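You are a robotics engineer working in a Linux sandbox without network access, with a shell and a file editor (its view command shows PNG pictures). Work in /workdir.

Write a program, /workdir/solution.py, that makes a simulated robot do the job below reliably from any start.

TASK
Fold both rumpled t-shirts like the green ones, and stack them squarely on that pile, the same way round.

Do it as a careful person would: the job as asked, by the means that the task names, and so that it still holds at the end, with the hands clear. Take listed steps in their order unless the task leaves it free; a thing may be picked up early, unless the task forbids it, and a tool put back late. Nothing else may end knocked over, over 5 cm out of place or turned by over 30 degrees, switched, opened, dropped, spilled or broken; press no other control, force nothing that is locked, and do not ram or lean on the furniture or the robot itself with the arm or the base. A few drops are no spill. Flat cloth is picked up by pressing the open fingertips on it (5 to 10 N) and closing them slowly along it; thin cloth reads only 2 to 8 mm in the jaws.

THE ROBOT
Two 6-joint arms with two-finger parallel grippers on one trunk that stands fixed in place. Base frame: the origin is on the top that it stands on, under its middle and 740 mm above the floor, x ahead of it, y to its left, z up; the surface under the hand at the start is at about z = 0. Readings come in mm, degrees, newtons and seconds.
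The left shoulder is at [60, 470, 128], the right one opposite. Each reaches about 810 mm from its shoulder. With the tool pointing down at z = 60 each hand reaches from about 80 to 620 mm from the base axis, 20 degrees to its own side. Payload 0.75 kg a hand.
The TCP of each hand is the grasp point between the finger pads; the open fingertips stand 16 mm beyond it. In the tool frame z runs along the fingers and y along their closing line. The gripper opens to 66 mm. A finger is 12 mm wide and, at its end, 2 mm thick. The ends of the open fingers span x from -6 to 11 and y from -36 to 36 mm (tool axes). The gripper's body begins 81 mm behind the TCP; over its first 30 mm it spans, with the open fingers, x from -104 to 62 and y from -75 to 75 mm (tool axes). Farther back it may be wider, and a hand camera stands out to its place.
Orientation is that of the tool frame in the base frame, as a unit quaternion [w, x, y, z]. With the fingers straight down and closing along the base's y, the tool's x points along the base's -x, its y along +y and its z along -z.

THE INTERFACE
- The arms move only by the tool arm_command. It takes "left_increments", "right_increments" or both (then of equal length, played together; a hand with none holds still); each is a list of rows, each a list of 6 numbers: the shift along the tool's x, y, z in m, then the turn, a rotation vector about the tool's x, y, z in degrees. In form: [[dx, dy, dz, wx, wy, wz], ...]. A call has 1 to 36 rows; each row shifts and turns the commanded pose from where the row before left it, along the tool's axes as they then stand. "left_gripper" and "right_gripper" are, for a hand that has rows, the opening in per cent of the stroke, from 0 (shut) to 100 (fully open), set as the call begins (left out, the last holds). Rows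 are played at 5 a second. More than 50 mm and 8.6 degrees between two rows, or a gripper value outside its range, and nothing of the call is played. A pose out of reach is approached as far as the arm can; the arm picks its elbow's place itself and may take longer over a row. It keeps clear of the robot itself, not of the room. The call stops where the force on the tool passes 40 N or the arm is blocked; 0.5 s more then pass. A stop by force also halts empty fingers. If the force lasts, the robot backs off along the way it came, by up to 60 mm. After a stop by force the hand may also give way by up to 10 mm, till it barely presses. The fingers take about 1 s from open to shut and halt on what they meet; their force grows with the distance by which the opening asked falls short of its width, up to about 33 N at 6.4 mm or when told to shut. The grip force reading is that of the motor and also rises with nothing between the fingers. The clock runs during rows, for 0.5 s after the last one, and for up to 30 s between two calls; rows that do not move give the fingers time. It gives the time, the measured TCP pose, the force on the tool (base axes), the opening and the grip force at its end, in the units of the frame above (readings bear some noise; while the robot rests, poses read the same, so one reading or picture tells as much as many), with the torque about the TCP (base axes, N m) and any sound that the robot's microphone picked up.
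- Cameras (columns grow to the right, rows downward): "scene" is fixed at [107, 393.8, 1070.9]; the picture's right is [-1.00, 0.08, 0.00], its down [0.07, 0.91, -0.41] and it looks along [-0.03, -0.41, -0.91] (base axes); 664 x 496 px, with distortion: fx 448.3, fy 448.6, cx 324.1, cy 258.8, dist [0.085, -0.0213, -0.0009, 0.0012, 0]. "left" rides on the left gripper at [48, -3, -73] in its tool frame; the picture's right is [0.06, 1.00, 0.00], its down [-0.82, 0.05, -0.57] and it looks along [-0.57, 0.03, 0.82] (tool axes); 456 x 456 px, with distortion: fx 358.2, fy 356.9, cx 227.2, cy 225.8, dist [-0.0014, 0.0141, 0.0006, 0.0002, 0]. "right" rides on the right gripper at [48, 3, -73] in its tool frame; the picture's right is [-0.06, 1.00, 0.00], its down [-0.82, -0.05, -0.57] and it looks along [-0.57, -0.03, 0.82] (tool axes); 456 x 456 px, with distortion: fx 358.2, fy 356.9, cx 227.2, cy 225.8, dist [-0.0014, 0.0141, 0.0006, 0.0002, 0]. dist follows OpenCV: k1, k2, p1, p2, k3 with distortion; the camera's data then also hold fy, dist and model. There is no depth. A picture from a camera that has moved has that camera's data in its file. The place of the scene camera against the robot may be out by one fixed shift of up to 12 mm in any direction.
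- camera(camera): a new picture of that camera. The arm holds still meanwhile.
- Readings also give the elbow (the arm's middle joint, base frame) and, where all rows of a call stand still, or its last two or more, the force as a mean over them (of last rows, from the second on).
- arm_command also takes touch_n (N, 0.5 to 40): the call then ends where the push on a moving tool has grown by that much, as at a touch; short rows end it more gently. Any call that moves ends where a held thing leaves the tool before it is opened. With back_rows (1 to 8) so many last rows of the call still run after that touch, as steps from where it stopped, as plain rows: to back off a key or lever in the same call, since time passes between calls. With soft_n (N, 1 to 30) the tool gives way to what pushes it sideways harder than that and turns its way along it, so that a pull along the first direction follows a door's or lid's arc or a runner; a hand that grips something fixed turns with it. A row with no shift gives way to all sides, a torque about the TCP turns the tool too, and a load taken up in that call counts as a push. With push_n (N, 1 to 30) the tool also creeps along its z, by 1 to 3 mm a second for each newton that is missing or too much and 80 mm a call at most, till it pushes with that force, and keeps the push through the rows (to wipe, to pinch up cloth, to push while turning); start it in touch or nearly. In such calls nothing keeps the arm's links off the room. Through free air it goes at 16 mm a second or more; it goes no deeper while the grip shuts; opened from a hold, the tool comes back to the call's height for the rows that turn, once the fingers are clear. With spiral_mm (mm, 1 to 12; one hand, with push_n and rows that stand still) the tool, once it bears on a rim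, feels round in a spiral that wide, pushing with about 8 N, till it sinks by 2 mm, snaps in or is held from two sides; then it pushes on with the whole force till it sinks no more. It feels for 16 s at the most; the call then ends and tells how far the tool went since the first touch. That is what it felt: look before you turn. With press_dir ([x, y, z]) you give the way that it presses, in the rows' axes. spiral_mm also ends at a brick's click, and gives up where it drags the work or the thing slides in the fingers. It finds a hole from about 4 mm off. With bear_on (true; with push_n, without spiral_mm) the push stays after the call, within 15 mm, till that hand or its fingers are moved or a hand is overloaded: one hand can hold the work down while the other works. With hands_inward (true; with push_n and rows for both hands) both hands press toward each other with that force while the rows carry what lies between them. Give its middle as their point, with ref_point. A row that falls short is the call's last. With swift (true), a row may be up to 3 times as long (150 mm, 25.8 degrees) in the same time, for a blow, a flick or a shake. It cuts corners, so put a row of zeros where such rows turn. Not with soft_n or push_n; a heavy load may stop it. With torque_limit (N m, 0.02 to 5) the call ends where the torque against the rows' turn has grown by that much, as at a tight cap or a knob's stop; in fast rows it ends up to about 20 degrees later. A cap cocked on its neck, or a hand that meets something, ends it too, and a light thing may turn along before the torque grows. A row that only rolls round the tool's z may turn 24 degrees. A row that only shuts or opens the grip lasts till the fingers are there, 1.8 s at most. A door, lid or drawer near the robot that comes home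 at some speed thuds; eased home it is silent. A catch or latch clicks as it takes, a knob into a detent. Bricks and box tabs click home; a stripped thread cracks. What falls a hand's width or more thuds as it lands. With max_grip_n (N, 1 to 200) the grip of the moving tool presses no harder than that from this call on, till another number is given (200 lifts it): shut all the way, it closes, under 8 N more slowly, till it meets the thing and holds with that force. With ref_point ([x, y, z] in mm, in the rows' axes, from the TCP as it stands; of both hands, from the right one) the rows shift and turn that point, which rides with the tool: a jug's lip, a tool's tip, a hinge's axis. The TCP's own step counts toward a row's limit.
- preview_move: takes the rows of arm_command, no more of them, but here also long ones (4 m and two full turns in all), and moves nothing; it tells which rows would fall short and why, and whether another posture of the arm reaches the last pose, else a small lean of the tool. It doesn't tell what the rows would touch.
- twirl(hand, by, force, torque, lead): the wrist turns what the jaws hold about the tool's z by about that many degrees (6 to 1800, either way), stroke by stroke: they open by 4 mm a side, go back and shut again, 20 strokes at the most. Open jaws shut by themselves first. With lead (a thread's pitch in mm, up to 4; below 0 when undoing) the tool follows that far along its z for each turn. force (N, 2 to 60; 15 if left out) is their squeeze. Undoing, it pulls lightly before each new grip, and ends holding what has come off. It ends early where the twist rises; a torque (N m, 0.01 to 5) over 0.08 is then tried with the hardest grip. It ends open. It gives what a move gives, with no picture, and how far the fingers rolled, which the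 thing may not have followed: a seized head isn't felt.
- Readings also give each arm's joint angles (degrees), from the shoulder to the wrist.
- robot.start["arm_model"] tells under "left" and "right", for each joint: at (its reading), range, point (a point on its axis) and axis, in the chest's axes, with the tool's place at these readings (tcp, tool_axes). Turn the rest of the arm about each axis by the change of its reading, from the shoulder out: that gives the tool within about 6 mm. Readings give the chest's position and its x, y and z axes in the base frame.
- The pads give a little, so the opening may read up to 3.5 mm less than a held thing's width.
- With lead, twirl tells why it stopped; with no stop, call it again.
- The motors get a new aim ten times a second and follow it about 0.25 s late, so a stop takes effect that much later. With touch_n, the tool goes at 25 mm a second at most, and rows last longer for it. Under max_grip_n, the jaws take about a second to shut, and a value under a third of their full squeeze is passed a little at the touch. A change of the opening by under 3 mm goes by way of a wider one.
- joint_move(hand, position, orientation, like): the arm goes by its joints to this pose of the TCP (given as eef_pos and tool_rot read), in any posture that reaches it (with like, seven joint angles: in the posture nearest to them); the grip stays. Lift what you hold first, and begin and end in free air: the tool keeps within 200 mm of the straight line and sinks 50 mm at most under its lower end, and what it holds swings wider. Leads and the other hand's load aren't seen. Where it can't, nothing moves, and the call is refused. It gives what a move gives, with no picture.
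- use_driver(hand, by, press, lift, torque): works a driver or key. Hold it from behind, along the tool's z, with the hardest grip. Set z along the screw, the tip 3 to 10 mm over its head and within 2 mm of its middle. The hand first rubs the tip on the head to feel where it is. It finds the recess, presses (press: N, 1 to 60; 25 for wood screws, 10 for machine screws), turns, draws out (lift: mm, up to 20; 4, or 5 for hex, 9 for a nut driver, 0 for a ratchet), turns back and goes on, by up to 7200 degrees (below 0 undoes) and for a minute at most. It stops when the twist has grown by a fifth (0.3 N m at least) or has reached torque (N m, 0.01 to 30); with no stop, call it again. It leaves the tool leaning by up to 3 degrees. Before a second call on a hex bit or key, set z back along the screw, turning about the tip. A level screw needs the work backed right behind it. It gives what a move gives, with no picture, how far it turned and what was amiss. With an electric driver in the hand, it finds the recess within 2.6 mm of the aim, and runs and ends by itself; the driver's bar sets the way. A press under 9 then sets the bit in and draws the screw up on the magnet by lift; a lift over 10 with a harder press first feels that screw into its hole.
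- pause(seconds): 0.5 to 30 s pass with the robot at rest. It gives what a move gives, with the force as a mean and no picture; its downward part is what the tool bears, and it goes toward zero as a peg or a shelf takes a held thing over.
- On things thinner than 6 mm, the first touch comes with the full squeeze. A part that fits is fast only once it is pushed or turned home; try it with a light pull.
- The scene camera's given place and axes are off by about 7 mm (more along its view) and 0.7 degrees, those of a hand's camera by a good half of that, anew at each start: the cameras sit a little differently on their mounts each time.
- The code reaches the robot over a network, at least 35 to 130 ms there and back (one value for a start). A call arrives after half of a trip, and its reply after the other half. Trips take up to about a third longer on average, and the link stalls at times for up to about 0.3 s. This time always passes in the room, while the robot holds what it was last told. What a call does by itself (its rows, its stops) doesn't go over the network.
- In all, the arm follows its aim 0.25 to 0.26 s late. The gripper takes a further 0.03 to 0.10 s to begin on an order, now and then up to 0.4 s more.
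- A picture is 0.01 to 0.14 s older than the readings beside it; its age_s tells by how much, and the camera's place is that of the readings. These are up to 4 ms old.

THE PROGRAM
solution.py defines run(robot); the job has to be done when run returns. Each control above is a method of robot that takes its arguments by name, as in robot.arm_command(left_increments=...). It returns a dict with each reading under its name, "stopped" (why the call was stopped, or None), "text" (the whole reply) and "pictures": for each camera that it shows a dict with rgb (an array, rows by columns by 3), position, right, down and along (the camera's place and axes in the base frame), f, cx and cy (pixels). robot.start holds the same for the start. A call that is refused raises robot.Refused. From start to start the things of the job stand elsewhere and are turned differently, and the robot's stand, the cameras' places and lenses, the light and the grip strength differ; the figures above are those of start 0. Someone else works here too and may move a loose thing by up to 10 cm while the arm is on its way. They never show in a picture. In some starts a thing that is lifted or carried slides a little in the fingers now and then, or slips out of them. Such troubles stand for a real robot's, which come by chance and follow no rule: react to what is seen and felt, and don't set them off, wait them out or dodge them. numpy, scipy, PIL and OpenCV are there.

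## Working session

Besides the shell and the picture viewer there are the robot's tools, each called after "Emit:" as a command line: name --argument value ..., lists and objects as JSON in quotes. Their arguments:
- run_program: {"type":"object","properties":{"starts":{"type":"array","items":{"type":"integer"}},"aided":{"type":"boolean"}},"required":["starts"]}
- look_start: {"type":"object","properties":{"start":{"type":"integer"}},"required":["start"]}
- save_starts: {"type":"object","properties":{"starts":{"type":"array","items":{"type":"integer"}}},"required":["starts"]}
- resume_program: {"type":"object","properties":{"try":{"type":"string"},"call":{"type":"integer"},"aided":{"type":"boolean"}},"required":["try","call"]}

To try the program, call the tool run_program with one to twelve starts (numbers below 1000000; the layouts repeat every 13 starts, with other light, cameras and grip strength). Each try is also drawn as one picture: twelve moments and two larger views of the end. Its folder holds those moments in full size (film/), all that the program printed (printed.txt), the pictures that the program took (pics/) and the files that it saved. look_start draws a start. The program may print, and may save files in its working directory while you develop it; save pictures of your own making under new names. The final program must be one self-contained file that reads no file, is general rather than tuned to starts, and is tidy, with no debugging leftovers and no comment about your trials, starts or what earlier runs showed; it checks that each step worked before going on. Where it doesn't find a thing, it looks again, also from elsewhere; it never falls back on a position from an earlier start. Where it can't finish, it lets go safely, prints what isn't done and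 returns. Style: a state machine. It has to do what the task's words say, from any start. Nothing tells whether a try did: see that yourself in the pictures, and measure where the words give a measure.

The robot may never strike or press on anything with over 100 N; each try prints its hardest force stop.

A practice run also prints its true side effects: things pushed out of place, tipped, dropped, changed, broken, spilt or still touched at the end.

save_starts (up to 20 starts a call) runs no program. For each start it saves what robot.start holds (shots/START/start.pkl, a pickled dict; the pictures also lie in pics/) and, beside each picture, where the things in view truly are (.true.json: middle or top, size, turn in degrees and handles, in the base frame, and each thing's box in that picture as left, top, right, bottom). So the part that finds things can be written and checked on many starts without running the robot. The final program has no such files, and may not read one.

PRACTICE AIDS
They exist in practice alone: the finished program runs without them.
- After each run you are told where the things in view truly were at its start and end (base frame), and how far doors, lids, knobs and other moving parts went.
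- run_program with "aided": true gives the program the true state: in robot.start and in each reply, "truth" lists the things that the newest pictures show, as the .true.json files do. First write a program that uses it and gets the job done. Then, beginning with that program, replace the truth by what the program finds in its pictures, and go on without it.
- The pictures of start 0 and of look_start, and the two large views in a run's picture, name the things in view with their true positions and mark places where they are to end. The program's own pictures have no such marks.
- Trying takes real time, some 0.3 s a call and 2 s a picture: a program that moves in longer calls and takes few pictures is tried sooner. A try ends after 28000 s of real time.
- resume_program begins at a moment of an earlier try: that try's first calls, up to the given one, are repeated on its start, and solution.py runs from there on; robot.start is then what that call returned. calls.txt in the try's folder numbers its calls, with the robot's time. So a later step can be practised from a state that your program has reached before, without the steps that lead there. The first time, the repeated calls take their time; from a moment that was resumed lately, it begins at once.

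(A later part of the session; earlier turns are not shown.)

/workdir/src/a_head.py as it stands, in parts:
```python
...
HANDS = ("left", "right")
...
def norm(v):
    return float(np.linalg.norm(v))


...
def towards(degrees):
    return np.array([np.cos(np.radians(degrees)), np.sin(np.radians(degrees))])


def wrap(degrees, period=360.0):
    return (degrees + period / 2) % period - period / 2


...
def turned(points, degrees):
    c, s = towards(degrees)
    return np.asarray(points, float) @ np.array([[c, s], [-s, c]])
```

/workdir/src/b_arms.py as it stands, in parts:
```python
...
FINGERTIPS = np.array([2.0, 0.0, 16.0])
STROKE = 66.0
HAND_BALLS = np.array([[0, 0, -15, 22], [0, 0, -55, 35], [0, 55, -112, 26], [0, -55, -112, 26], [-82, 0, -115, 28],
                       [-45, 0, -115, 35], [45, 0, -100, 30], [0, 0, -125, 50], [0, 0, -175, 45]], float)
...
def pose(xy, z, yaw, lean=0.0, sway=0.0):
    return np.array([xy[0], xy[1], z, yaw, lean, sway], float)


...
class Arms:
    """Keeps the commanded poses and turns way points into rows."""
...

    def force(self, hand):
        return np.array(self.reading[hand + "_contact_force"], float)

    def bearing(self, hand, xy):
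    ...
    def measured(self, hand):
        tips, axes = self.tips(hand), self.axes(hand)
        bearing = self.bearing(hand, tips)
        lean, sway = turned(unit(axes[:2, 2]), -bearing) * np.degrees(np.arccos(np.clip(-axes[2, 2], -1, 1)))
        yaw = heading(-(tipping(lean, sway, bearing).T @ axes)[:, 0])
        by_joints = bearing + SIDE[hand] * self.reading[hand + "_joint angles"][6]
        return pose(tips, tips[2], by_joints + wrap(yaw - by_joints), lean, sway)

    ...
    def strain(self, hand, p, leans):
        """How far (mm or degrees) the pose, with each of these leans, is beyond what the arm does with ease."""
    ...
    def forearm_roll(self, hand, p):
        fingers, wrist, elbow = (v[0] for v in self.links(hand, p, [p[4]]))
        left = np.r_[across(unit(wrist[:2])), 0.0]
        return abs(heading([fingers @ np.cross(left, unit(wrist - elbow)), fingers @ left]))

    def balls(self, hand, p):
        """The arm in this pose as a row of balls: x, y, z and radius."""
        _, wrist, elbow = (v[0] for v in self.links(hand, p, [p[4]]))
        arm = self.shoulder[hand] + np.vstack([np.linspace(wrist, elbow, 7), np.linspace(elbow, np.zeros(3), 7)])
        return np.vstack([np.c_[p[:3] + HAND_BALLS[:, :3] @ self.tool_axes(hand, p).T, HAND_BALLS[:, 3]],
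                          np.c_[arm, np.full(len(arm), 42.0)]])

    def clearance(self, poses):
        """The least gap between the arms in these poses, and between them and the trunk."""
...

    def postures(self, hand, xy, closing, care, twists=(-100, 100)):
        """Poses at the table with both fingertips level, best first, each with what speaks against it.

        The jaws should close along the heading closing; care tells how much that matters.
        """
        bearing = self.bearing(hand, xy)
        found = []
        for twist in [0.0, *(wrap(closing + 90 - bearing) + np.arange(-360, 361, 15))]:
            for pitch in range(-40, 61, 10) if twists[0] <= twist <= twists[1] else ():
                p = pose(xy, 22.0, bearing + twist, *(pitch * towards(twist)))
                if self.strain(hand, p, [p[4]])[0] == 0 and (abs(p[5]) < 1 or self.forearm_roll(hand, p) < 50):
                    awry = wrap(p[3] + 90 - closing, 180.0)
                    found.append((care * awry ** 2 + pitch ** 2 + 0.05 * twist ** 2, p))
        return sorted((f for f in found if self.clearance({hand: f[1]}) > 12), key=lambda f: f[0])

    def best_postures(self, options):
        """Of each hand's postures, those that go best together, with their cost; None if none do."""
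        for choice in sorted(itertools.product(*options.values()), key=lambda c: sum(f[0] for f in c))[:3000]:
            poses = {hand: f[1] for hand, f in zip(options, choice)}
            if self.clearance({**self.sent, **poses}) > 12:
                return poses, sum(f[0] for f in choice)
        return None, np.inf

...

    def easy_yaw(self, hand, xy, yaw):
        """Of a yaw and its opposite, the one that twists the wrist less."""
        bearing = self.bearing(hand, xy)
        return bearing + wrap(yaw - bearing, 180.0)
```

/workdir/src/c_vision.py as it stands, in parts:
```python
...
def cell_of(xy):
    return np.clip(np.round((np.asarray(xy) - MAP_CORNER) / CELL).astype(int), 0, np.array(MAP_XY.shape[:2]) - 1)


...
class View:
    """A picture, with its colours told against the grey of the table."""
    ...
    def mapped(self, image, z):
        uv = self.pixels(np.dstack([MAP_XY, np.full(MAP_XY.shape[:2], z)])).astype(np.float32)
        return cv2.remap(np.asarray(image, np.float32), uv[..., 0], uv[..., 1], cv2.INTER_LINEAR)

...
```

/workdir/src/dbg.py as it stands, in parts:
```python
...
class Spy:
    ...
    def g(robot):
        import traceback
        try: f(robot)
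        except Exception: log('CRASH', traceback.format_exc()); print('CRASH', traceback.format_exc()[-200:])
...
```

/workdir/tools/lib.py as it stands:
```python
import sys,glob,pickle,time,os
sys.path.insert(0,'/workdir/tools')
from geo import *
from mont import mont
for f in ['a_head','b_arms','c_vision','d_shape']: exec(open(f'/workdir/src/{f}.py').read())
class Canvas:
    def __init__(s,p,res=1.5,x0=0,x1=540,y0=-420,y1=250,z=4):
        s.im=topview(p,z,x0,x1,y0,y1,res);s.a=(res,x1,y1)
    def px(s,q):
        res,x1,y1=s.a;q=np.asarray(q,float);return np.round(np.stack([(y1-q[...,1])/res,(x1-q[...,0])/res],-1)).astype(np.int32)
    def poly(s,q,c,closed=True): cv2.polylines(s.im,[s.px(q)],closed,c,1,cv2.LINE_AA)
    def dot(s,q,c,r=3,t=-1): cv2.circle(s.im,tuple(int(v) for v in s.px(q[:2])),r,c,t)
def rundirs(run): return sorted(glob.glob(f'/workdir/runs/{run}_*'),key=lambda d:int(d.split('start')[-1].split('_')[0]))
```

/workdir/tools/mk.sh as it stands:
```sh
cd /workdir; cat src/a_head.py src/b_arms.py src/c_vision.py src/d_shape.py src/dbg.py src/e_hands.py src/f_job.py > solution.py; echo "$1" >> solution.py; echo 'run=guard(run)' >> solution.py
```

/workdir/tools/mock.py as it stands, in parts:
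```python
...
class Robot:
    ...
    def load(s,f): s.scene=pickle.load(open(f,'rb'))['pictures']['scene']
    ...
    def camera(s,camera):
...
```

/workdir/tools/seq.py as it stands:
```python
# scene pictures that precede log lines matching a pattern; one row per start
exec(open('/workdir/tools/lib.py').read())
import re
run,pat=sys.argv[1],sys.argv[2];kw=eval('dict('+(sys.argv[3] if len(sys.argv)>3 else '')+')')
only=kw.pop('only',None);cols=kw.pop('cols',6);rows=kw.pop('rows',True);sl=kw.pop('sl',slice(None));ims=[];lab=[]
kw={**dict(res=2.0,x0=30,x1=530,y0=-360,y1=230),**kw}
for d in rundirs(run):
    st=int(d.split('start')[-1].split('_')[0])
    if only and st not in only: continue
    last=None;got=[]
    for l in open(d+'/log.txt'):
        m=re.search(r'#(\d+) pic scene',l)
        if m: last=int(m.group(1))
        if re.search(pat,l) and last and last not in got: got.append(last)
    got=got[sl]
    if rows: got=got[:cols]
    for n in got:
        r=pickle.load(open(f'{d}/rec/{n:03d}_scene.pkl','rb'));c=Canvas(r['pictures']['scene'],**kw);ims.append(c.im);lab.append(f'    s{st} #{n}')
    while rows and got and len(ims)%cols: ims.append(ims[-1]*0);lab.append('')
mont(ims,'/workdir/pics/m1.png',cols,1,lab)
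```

View /workdir/pics/m2.png

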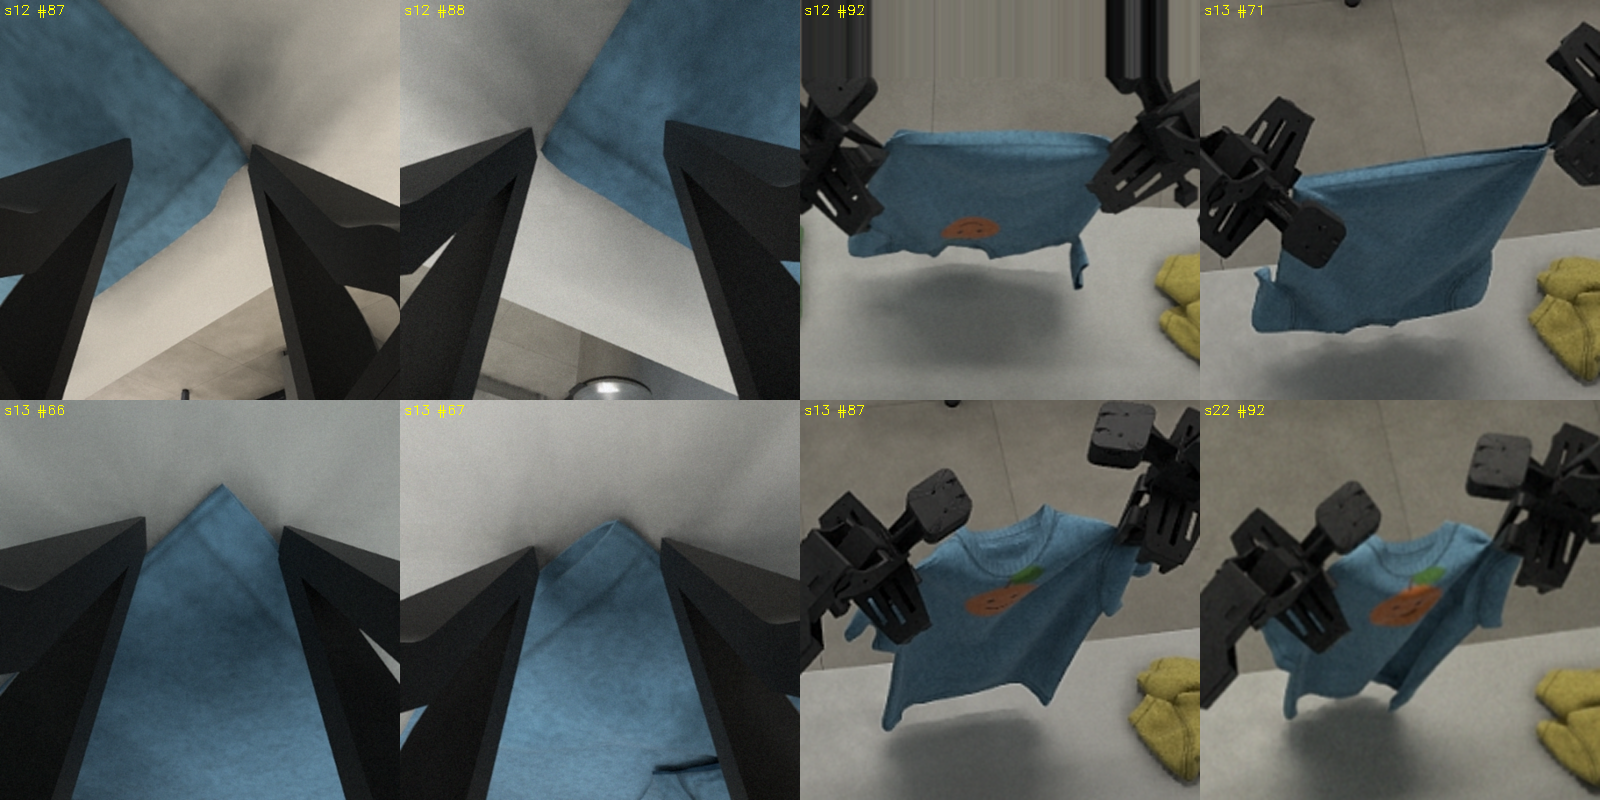

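View /workdir/pics/m1.png

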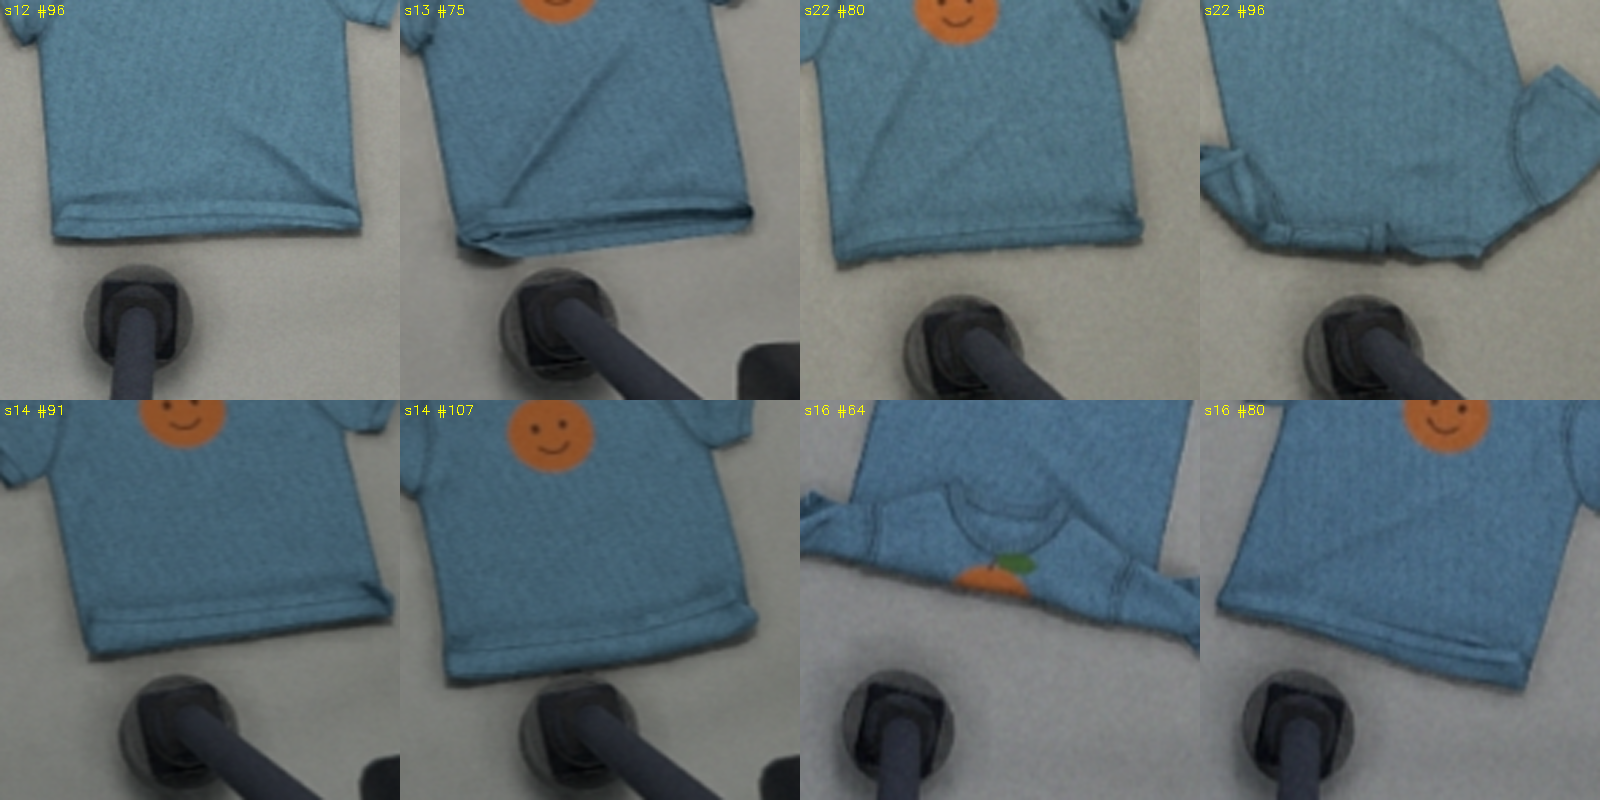

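```bash
cd /workdir && python3 tools/seq.py 008 'open\? 0\.(7|8|9)' 'cols=7,res=2.2,rows=False,x0=20,x1=510,y0=-290,y1=200'
```

```text
(no output)
```

View /workdir/pics/m1.png

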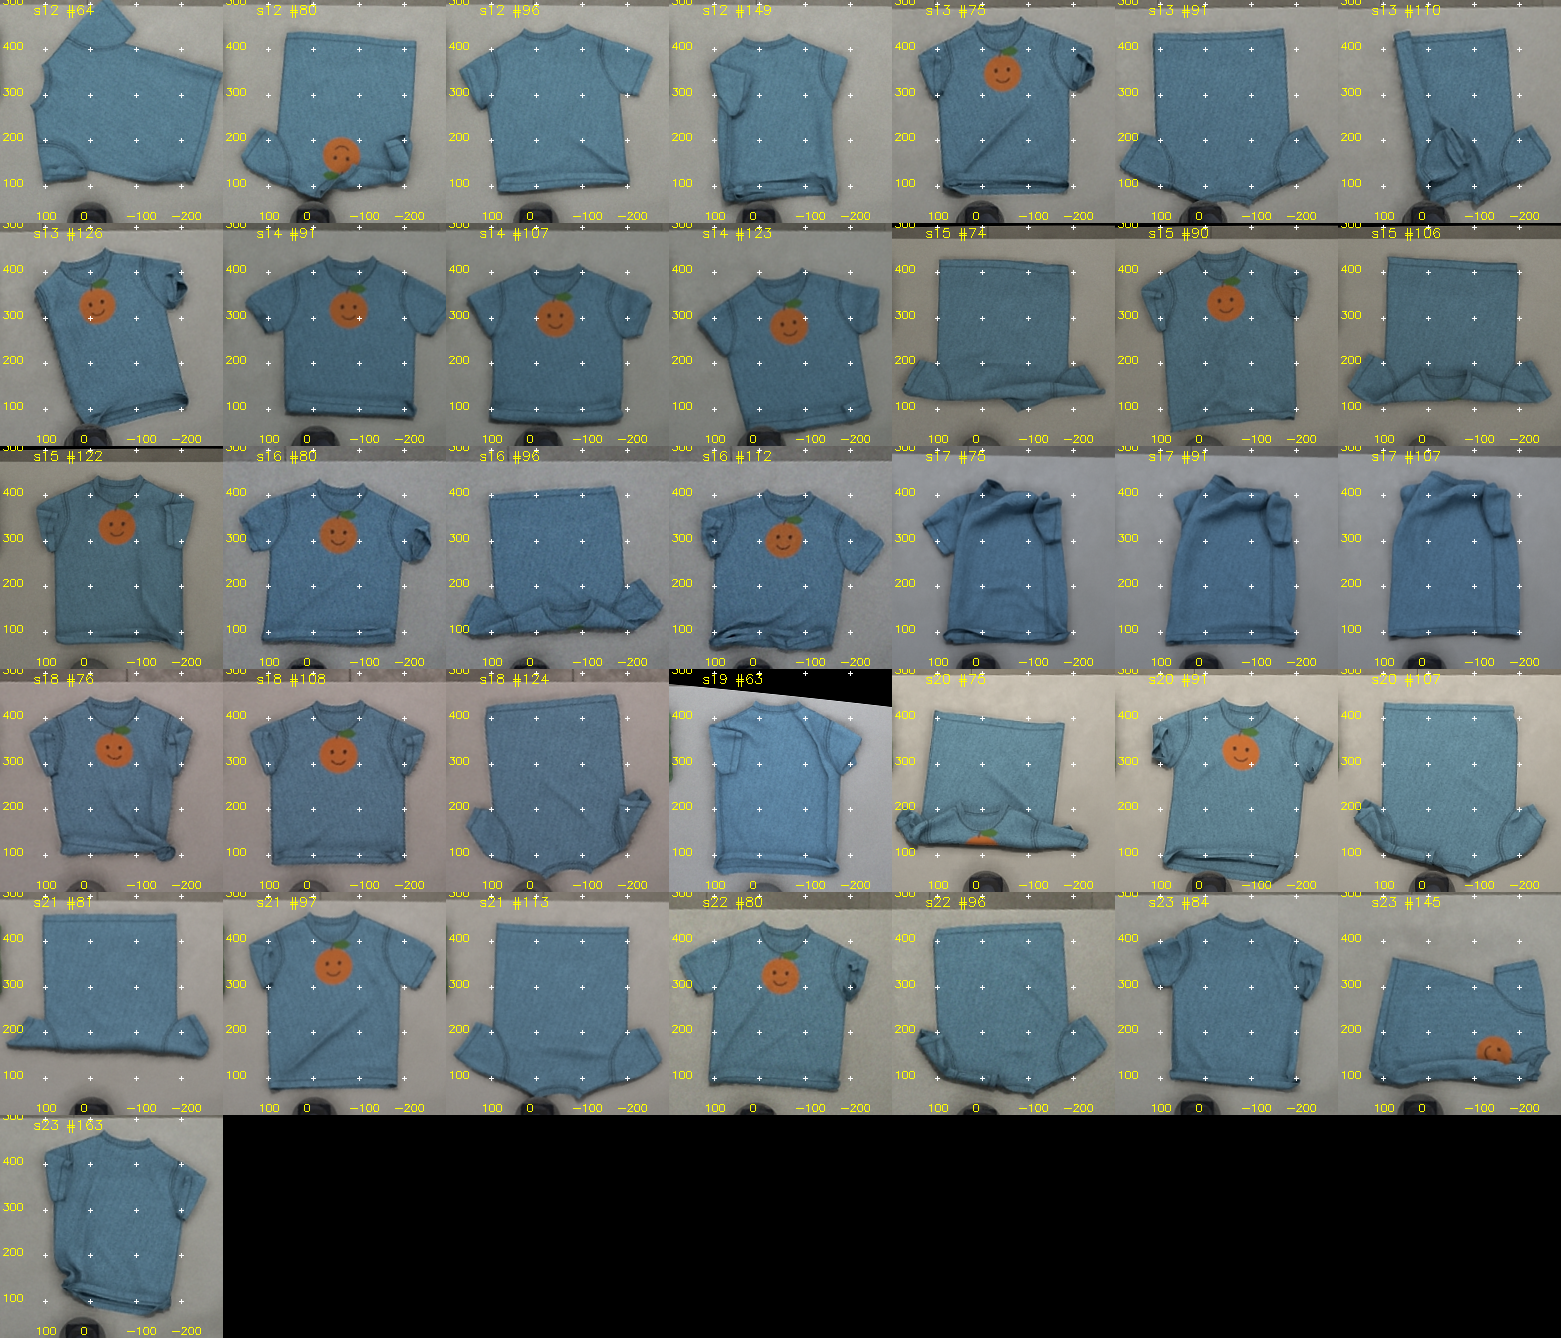

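```bash
cd /workdir && for s in 21 23 20 13; do echo == $s; grep -h -B7 'out of reach' runs/008_start$s/log.txt | grep -v ' pic ' | cut -c1-420 | tail -22; done; grep -h -A14 'STATE fold_in_half' runs/008_start20/log.txt | cut -c1-200
```

```text
== 21
[ 1684] match left [74.5, 39.0] guess [-8.0, -1.7] got [-16.0, 0.3] 0.96
[ 1685] match right [64.3, -116.5] guess [-5.3, -8.4] got [4.7, -18.4] 0.99
[ 1688]    #158 t=245.6 l n=2 p=[76.3, 37.4, 36.9] F=[-0.4, 3.2, 0.1] o=39.9 ff=0.0  
[ 1688]    #158 t=245.6 r n=2 p=[72.2, -119.4, 30.1] F=[-0.7, 1.5, 1.7] o=40.2 ff=0.0  
[ 1688]       text: left hand out of reach, approached as far as the arm can: row 2 (row 2: the arm would meet the robot's body; short by 11.0 mm and 0.0 degrees)
[ 1688] SETBACK Blocked('a pose was out of reach')
== 23
[ 1454] STATE fold_in_half
[ 1456] look 63052.0 0.0
[ 1456] strip [263.0, -70.4] 2.13 [380.4, 166.2] 25.8 0.97
[ 1456] pinch {'left': [88.0, -37.0, 22.0, -58.0, 0.0, 0.0], 'right': [74.0, -160.0, 22.0, 87.0, 40.0, 0.0]} 12.35
[ 1459]    #125 t=191.9 l n=13 p=[93.7, -31.1, 132.0] F=[-0.5, 6.4, -1.3] o=39.7 ff=0.1 swift=True left_gripper=61 right_gripper=61 
[ 1459]    #125 t=191.9 r n=13 p=[68.9, -160.2, 137.0] F=[0.0, 3.9, 0.8] o=39.8 ff=0.1 swift=True left_gripper=61 right_gripper=61 
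[ 1459]       text: left hand out of reach, approached as far as the arm can: row 10 (row 10: the arm would meet the other arm; short by 14.0 mm and 1.0 degrees)
[ 1459] SETBACK Blocked('a pose was out of reach')
--
[ 1693]    #156 t=244.1 r n=7 p=[272.4, -233.1, 413.4] F=[-1.1, 0.0, -3.6] o=3.7 ff=7.2 touch_n=7 STOP stopped in row 5 (right hand): the force on the tool changed by as much as was asked; the commanded pose now l
[ 1693] stretched 243 248.06
[ 1724]    #158 t=249.4 l n=23 p=[106.2, 39.6, 24.6] F=[2.9, -3.5, 11.2] o=2.9 ff=8.8  
[ 1724]    #158 t=249.4 r n=23 p=[98.8, -201.0, 23.5] F=[0.6, 0.8, 1.2] o=3.5 ff=7.6  
[ 1739]    #159 t=251.4 l n=8 p=[98.9, 41.1, 23.2] F=[1.0, -5.5, 7.7] o=29.6 ff=0.1 left_gripper=45 right_gripper=45 
[ 1739]    #159 t=251.4 r n=8 p=[88.4, -213.3, 18.4] F=[0.6, 3.0, -0.1] o=29.6 ff=0.1 left_gripper=45 right_gripper=45 
[ 1739]       text: left hand out of reach, approached as far as the arm can: row 5 (row 5: the arm would meet the robot's body; short by 8.0 mm and 0.0 degrees)
[ 1739] SETBACK Blocked('a pose was out of reach')
== 20
== 13
[ 1573]    #135 t=222.7 l n=1 p=[85.1, -236.1, 33.6] F=[1.3, -2.0, 11.0] o=1.9 ff=28.3 push_n=6 left_gripper=0 right_gripper=0 
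[ 1573]    #135 t=222.7 r n=1 p=[393.4, -201.7, 18.0] F=[-0.6, -1.2, 7.7] o=4.0 ff=11.6 push_n=6 left_gripper=0 right_gripper=0 
[ 1573] pinched left miss [5.4, 2.2] 21.87 1.9
[ 1573] pinched right miss [1.6, -0.6] 2.01 4.0
[ 1573] yaws {'left': np.float64(-225.0), 'right': np.float64(-134.99999999999994)}
[ 1600]    #136 t=227.1 l n=19 p=[281.2, 11.8, 394.3] F=[0.9, -2.4, 0.8] o=1.8 ff=28.1  
[ 1600]    #136 t=227.1 r n=19 p=[293.0, -222.8, 386.4] F=[0.1, 0.5, -2.1] o=3.8 ff=10.6  
[ 1600]       text: right hand out of reach, approached as far as the arm can: row 19 (row 19: joint 6 at its end (1 is at the shoulder); short by 18.0 mm and 6.0 degrees)
[ 1600] SETBACK Blocked('a pose was out of reach')
[ 1507] STATE fold_in_half
[ 1508]    #147 pic scene
[ 1508] look 61828.0 0.0
[ 1508] strip [257.2, -28.6] 177.62 [357.8, 174.3] 27.9 0.94
[ 1508] pinch {'left': [100.0, 34.0, 22.0, -92.0, 30.0, -4.0], 'right': [80.0, -81.0, 22.0, 88.0, 30.0, 0.0]} 22.22
[ 1512]    #148 t=229.4 l n=13 p=[94.2, 65.3, 55.2] F=[0.2, 0.3, 0.8] o=39.9 ff=0.0 swift=True left_gripper=61 right_gripper=61 
[ 1512]    #148 t=229.4 r n=13 p=[73.5, -99.8, 54.6] F=[-0.8, 0.4, 1.0] o=39.9 ff=0.1 swift=True left_gripper=61 right_gripper=61 
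[ 1513]    #149 pic scene
[ 1516]    #150 pic left
[ 1516] match left [93.6, 60.1] guess [-19.6, -5.9] got [-17.6, -7.9] 1.0
[ 1517]    #151 pic right
[ 1517] match right [73.4, -94.2] guess [-2.5, 3.3] got [-8.5, 1.3] 0.99
[ 1520]    #152 t=231.3 l n=3 p=[100.6, 39.8, 28.1] F=[-1.0, 1.9, 2.9] o=39.9 ff=0.1  
[ 1520]    #152 t=231.3 r n=3 p=[73.9, -90.6, 30.1] F=[0.0, 0.9, 1.2] o=39.9 ff=0.1  
[ 1530]    #153 t=232.7 l n=4 p=[101.6, 35.3, 27.2] F=[-0.9, 3.6, 6.6] o=39.9 ff=0.1 push_n=6 
```

```bash
cd /workdir && cat tools/geo.py tools/mont.py; cat > /tmp/edge.py <<'E'
exec(open('/workdir/tools/lib.py').read())
# table edge as the left hand camera sees it from above the pile
for d in rundirs('008'):
    f=sorted(glob.glob(d+'/rec/*_left.pkl'))[0];r=pickle.load(open(f,'rb'));v=View(r['pictures']['left'])
    L=v.mapped(v.light,0.0);o=[]
    for y in (150,170,410,430):
        c=cell_of((400,y));col=L[c[0]:c[0]+70,c[1]-2:c[1]+3].mean(1);o.append(400+2*int(np.argmin(np.diff(col)))+1)
    print(d[-2:],o)
E
python3 /tmp/edge.py
```

```text
import numpy as np, cv2, json, pickle
def loadpic(path):
    p=json.load(open(path.replace('.png','.json')))
    p={k:(np.array(v) if isinstance(v,list) else v) for k,v in p.items()}
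    p['rgb']=cv2.imread(path)[:,:,::-1].copy()
    return p
def project(p,P):
    P=np.asarray(P,float); d=P-p['position']
    x=d@p['right'];y=d@p['down'];z=d@p['along']
    z=np.where(z<1,1,z)
    x=x/z;y=y/z
    k1,k2,p1,p2,k3=p.get('dist',np.zeros(5))
    r2=np.minimum(x*x+y*y,2.0);s=1+k1*r2+k2*r2**2+k3*r2**3
    xd=x*s+2*p1*x*y+p2*(r2+2*x*x);yd=y*s+p1*(r2+2*y*y)+2*p2*x*y
    return np.stack([p['f']*xd+p['cx'],p.get('fy',p['f'])*yd+p['cy']],-1)
def topview(p,z=0,x0=-300,x1=550,y0=-800,y1=650,res=1.0,grid=True):
    xs=np.arange(x1,x0,-res);ys=np.arange(y1,y0,-res)
    X,Y=np.meshgrid(xs,ys,indexing='ij')
    uv=project(p,np.stack([X,Y,np.full_like(X,z)],-1)).astype(np.float32)
    im=cv2.remap(p['rgb'],uv[...,0],uv[...,1],cv2.INTER_CUBIC)[:,:,::-1].copy()
    if grid:
        for x in range(int(np.ceil(x0/100))*100,int(x1),100):
            for y in range(int(np.ceil(y0/100))*100,int(y1),100):
                cv2.drawMarker(im,(int((y1-y)/res),int((x1-x)/res)),(255,255,255),cv2.MARKER_CROSS,5,1)
            cv2.putText(im,str(x),(2,int((x1-x)/res)),0,0.35,(0,255,255),1)
        for y in range(int(np.ceil(y0/100))*100,int(y1),100):
            cv2.putText(im,str(y),(int((y1-y)/res)-10,im.shape[0]-4),0,0.35,(0,255,255),1)
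    return im
import sys,cv2,numpy as np
def mont(files,out,cols=3,scale=1.0,labels=None):
    ims=[cv2.imread(f) if isinstance(f,str) else f for f in files]
    ims=[cv2.resize(i,None,fx=scale,fy=scale,interpolation=cv2.INTER_AREA if scale<1 else cv2.INTER_CUBIC) for i in ims]
    h=max(i.shape[0] for i in ims);w=max(i.shape[1] for i in ims)
    rows=(len(ims)+cols-1)//cols
    M=np.zeros((rows*h,cols*w,3),np.uint8)
    for k,i in enumerate(ims):
        r,c=divmod(k,cols);M[r*h:r*h+i.shape[0],c*w:c*w+i.shape[1]]=i
        l=labels[k] if labels else (files[k][-28:] if isinstance(files[k],str) else str(k))
        cv2.putText(M,l,(c*w+4,r*h+14),0,0.45,(0,255,255),1)
    cv2.imwrite(out,M)
if __name__=='__main__':
    mont(sys.argv[4:],sys.argv[1],int(sys.argv[2]),float(sys.argv[3]))
12 [423, 475, 471, 425]
13 [431, 481, 467, 465]
14 [467, 467, 475, 475]
15 [487, 487, 499, 499]
16 [469, 469, 473, 473]
17 [431, 487, 499, 501]
18 [487, 489, 505, 507]
19 [495, 493, 481, 481]
20 [491, 491, 485, 407]
21 [421, 497, 505, 505]
22 [405, 483, 479, 479]
23 [407, 479, 491, 493]
```

```bash
cd /workdir && sed -n '1,3p;157,160p' runs/008_start21/calls.txt | cut -c1-300; cat > /tmp/cl.py <<'E'
exec(open('/workdir/tools/lib.py').read())
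class Rb: pass
for st,n in ((21,159),(23,160),(23,126),(12,None)):
    d=f'/workdir/runs/008_start{st}';r=Rb();r.start=pickle.load(open(d+'/rec/000_start.pkl','rb'));A=Arms(r)
    if n is None: print(r.start['arm_model']['left']['range'],r.start['arm_model']['right']['range']);break
    A.reading=pickle.load(open(f'{d}/rec/{n:03d}_scene.pkl','rb'))
    P={h:A.measured(h) for h in HANDS};print(st,{h:P[h].round().tolist() for h in P},[round(A.clearance({h:P[h]})) for h in P],A.clearance(P))
    b=A.balls('left',P['left']);g=np.linalg.norm(b[:,:2],axis=1)-b[:,3];print(g.round()[:12],b[g.argmin()].round())
E
python3 /tmp/cl.py; python3 - <<'E'
import pickle
s=pickle.load(open('/workdir/runs/008_start13/rec/000_start.pkl','rb'));print(s['arm_model']['left'])
E
```

```text
1 1.1 s arm_command
2 1.2 s camera
3 3.3 s arm_command
157 244.4 s camera
158 245.6 s arm_command
159 245.7 s camera
160 246.8 s arm_command
21 {'left': [75.0, 32.0, 22.0, -96.0, 26.0, -5.0], 'right': [73.0, -114.0, 15.0, 83.0, 28.0, -2.0]} [12, 67] 11.683739295722276
[ 64.  62. 131.  67.  48.  55. 115.  71.  95. 114. 145. 178.] [ 75.  10. 161.  28.]
23 {'left': [101.0, 39.0, 7.0, -135.0, 13.0, -0.0], 'right': [87.0, -208.0, 3.0, -45.0, 13.0, -0.0]} [-9, 154] -8.643215541002775
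[ 87.  77. 114.  92.  13.  40. 130.  69.  80.  88. 116. 148.] [ 41.   8. 131.  28.]
23 {'left': [93.0, -29.0, 116.0, -58.0, -1.0, 1.0], 'right': [69.0, -159.0, 121.0, 87.0, 11.0, -1.0]} [16, 73] -16.29290082466801
[ 75.  62. 112.  49. 141. 100.  38.  47.  51.  54.  47.  65.] [ 68.   7. 216.  30.]
[[-175.0, 175.0], [-104.0, 70.0], [0.0, 0.0], [2.0, 178.0], [-175.0, 175.0], [-105.0, 126.0], [-175.0, 175.0]] [[-175.0, 175.0], [-104.0, 70.0], [0.0, 0.0], [2.0, 178.0], [-175.0, 175.0], [-105.0, 126.0], [-175.0, 175.0]]
{'at': [0.11, -3.08, 0.0, 84.0, -0.12, 99.93, 0.12], 'range': [[-175.0, 175.0], [-104.0, 70.0], [0.0, 0.0], [2.0, 178.0], [-175.0, 175.0], [-105.0, 126.0], [-175.0, 175.0]], 'point': [[60.0, 470.0, -48.0], [60.0, 470.0, 0.0], [60.0, 470.0, 0.0], [103.3, 469.9, 302.8], [300.8, 469.5, 334.4], [399.6, 469.3, 350.2], [398.0, 469.5, 245.4]], 'axis': [[0.0, 0.0, -1.0], [0.002, 1.0, 0.0], [0.0, 0.0, 0.0], [0.002, 1.0, 0.0], [-0.9875, 0.002, -0.1579], [0.0017, 1.0, 0.002], [0.0148, -0.002, 0.9999]], 'slides': [False, False, False, False, False, False, False], 'tcp': [396.7, 469.7, 150.4], 'tool_axes': [[-0.9999, -0.0013, 0.014], [-0.0013, 1.0, 0.002], [-0.014, 0.002, -0.9999]]}
```

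```bash
cd /workdir && cp -r src src_v008 && python3 - <<'E'
import re
p='src/b_arms.py';s=open(p).read()
a=s.index('    def postures(self');b=s.index('    def best_postures')
s=s[:a]+'''    def tipped(self, hand, xy, z, yaw, tilt):
        """The pose in which the fingers are tipped toward the direction of tilt, by as many degrees as it is long."""
        return pose(xy, z, yaw, *turned(tilt, -self.bearing(hand, xy)))

    def tilt(self, hand):
        return turned(self.aim[hand][4:], self.bearing(hand, self.aim[hand]))

    def postures(self, hand, xy, closing, care, slant=0.0, twists=(-100, 100)):
        """Poses at the table, best first, each with what speaks against it.

        The jaws should close along the heading closing; care tells how much that matters.
        The line from one fingertip to the other rises toward that heading by slant degrees.
        """
        bearing = self.bearing(hand, xy)
        found = []
        for twist in [0.0, *(wrap(closing + 90 - bearing) + np.arange(-360, 361, 15))]:
            awry = wrap(bearing + twist + 90 - closing, 180.0)
            for pitch in range(-40, 61, 10) if twists[0] <= twist <= twists[1] else ():
                tilt = pitch * towards(bearing + twist) + slant * towards(closing + awry)
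                p = self.tipped(hand, xy, 22.0, bearing + twist, tilt)
                if self.strain(hand, p, [p[4]])[0] == 0 and (abs(p[5]) < 1 or self.forearm_roll(hand, p) < 50):
                    found.append((care * awry ** 2 + pitch ** 2 + 0.05 * twist ** 2, p))
        return sorted((f for f in found if self.clearance({hand: f[1]}) > MARGIN), key=lambda f: f[0])

'''+s[b:]
s=s.replace("if self.clearance({**self.sent, **poses}) > 12:","if self.clearance({**self.sent, **poses}) > MARGIN:")
s=s.replace("STROKE = 66.0\n","STROKE, MARGIN = 66.0, 16.0\n")
s=s.replace('''    def force(self, hand):
        return np.array(self.reading[hand + "_contact_force"], float)
''','''    def squeeze(self, hand):
        return self.reading[hand + "_finger_force"]
''')
a=s.index('\n    def easy_yaw');s=s[:a]
open(p,'w').write(s+'\n')

p='src/dbg.py';s=open(p).read()
s+='''
P = {}
RESUME = None
class _Pk(pickle.Pickler):
    def persistent_id(s, o):
        if isinstance(o, Spy): return 'robot'
        if isinstance(o, type) and globals().get(o.__name__) is o and o.__name__ != 'Rotation': return o.__name__
def dump(job, state):
    import gzip
    with gzip.open(f'rec/state_{job.robot.n:03d}.gz', 'wb', 1) as f: _Pk(f, 4).dump((job, state.__name__, job.robot.n))
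def restore(robot, path):
    import gzip
    class U(pickle.Unpickler):
        def persistent_load(s, k): return robot if k == 'robot' else globals()[k]
    job, name, robot.n = U(gzip.open(path, 'rb')).load()
    robot.last = {**job.arms.reading, **robot.last}
    return job, getattr(job, P.get('state', name))
def peek(job, *cams):
    for c in cams or ('scene', 'left', 'right'): job.eyes.robot.camera(camera=c)
'''
open(p,'w').write(s)
E
grep -h match runs/008_start13/log.txt | grep -v rematch | head -12; grep -h -A12 'STATE measure_pile' runs/008_start13/log.txt | cut -c1-200
```

```text
[   25] match right [282.8, -349.7] guess [0.0, 0.0] got [-18.0, -28.0] 0.98
[  229] match left [147.5, 214.3] guess [-5.9, -9.2] got [-19.9, -21.2] 0.99
[  413] match right [286.7, -104.1] guess [-18.5, -26.2] got [-12.5, -18.2] 0.99
[  643] match left [259.1, 40.3] guess [-18.5, -21.3] got [-16.5, -17.3] 0.98
[  840] match left [407.9, 58.4] guess [-14.9, -15.9] got [-14.9, -19.9] 0.99
[  841] match right [364.0, -209.3] guess [-14.3, -22.1] got [-12.3, -18.1] 0.99
[  989] match left [383.5, 69.6] guess [-15.2, -18.5] got [-15.2, -18.5] 0.99
[  990] match right [407.3, -184.5] guess [-12.6, -19.2] got [-10.6, -17.2] 0.99
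[ 1145] match left [121.6, 171.3] guess [-18.3, -19.3] got [-16.3, -13.3] 0.99
[ 1146] match right [152.7, -272.9] guess [-15.7, -22.5] got [-15.7, -16.5] 0.99
[ 1312] match left [403.5, 60.2] guess [-14.7, -18.6] got [-22.7, -20.6] 0.99
[ 1315] match right [422.4, -175.2] guess [-11.8, -18.8] got [-13.8, -18.8] 0.99
[    3] STATE measure_pile
[    5]    #3 t=3.5 l n=6 p=[344.3, 306.0, 319.2] F=[-3.5, 1.8, -2.7] o=66.0 ff=0.0 left_gripper=100 
[    6]    #4 pic left
[    7]    #5 t=4.8 l n=2 p=[334.5, 282.6, 318.7] F=[-2.9, 1.8, -1.3] o=66.0 ff=0.1 left_gripper=100 
[    8]    #6 pic left
[    9]    #7 t=6.6 l n=5 p=[345.3, 286.4, 115.2] F=[1.1, -0.4, 1.8] o=66.0 ff=0.1  
[   15]    #8 t=12.3 l n=25 p=[345.5, 285.3, 84.5] F=[-0.2, -0.1, 2.6] o=66.0 ff=0.1 push_n=3 
[   16]    #9 t=13.1 l n=1 p=[341.1, 288.9, 99.9] F=[-0.2, 0.0, -1.7] o=66.0 ff=0.0  
[   17]    #10 pic left
[   17] pile [340.8, 280.2] -177.07 [171.6, 158.9] top 68.49 off [-5.8, 5.8] chest [-16.6, -3.4]
[   17] STATE next_shirt
[   17] STATE make_room
[   19]    #11 t=14.9 l n=4 p=[379.0, 471.5, 204.8] F=[0.0, -0.6, -1.6] o=66.0 ff=0.1 swift=True 
```

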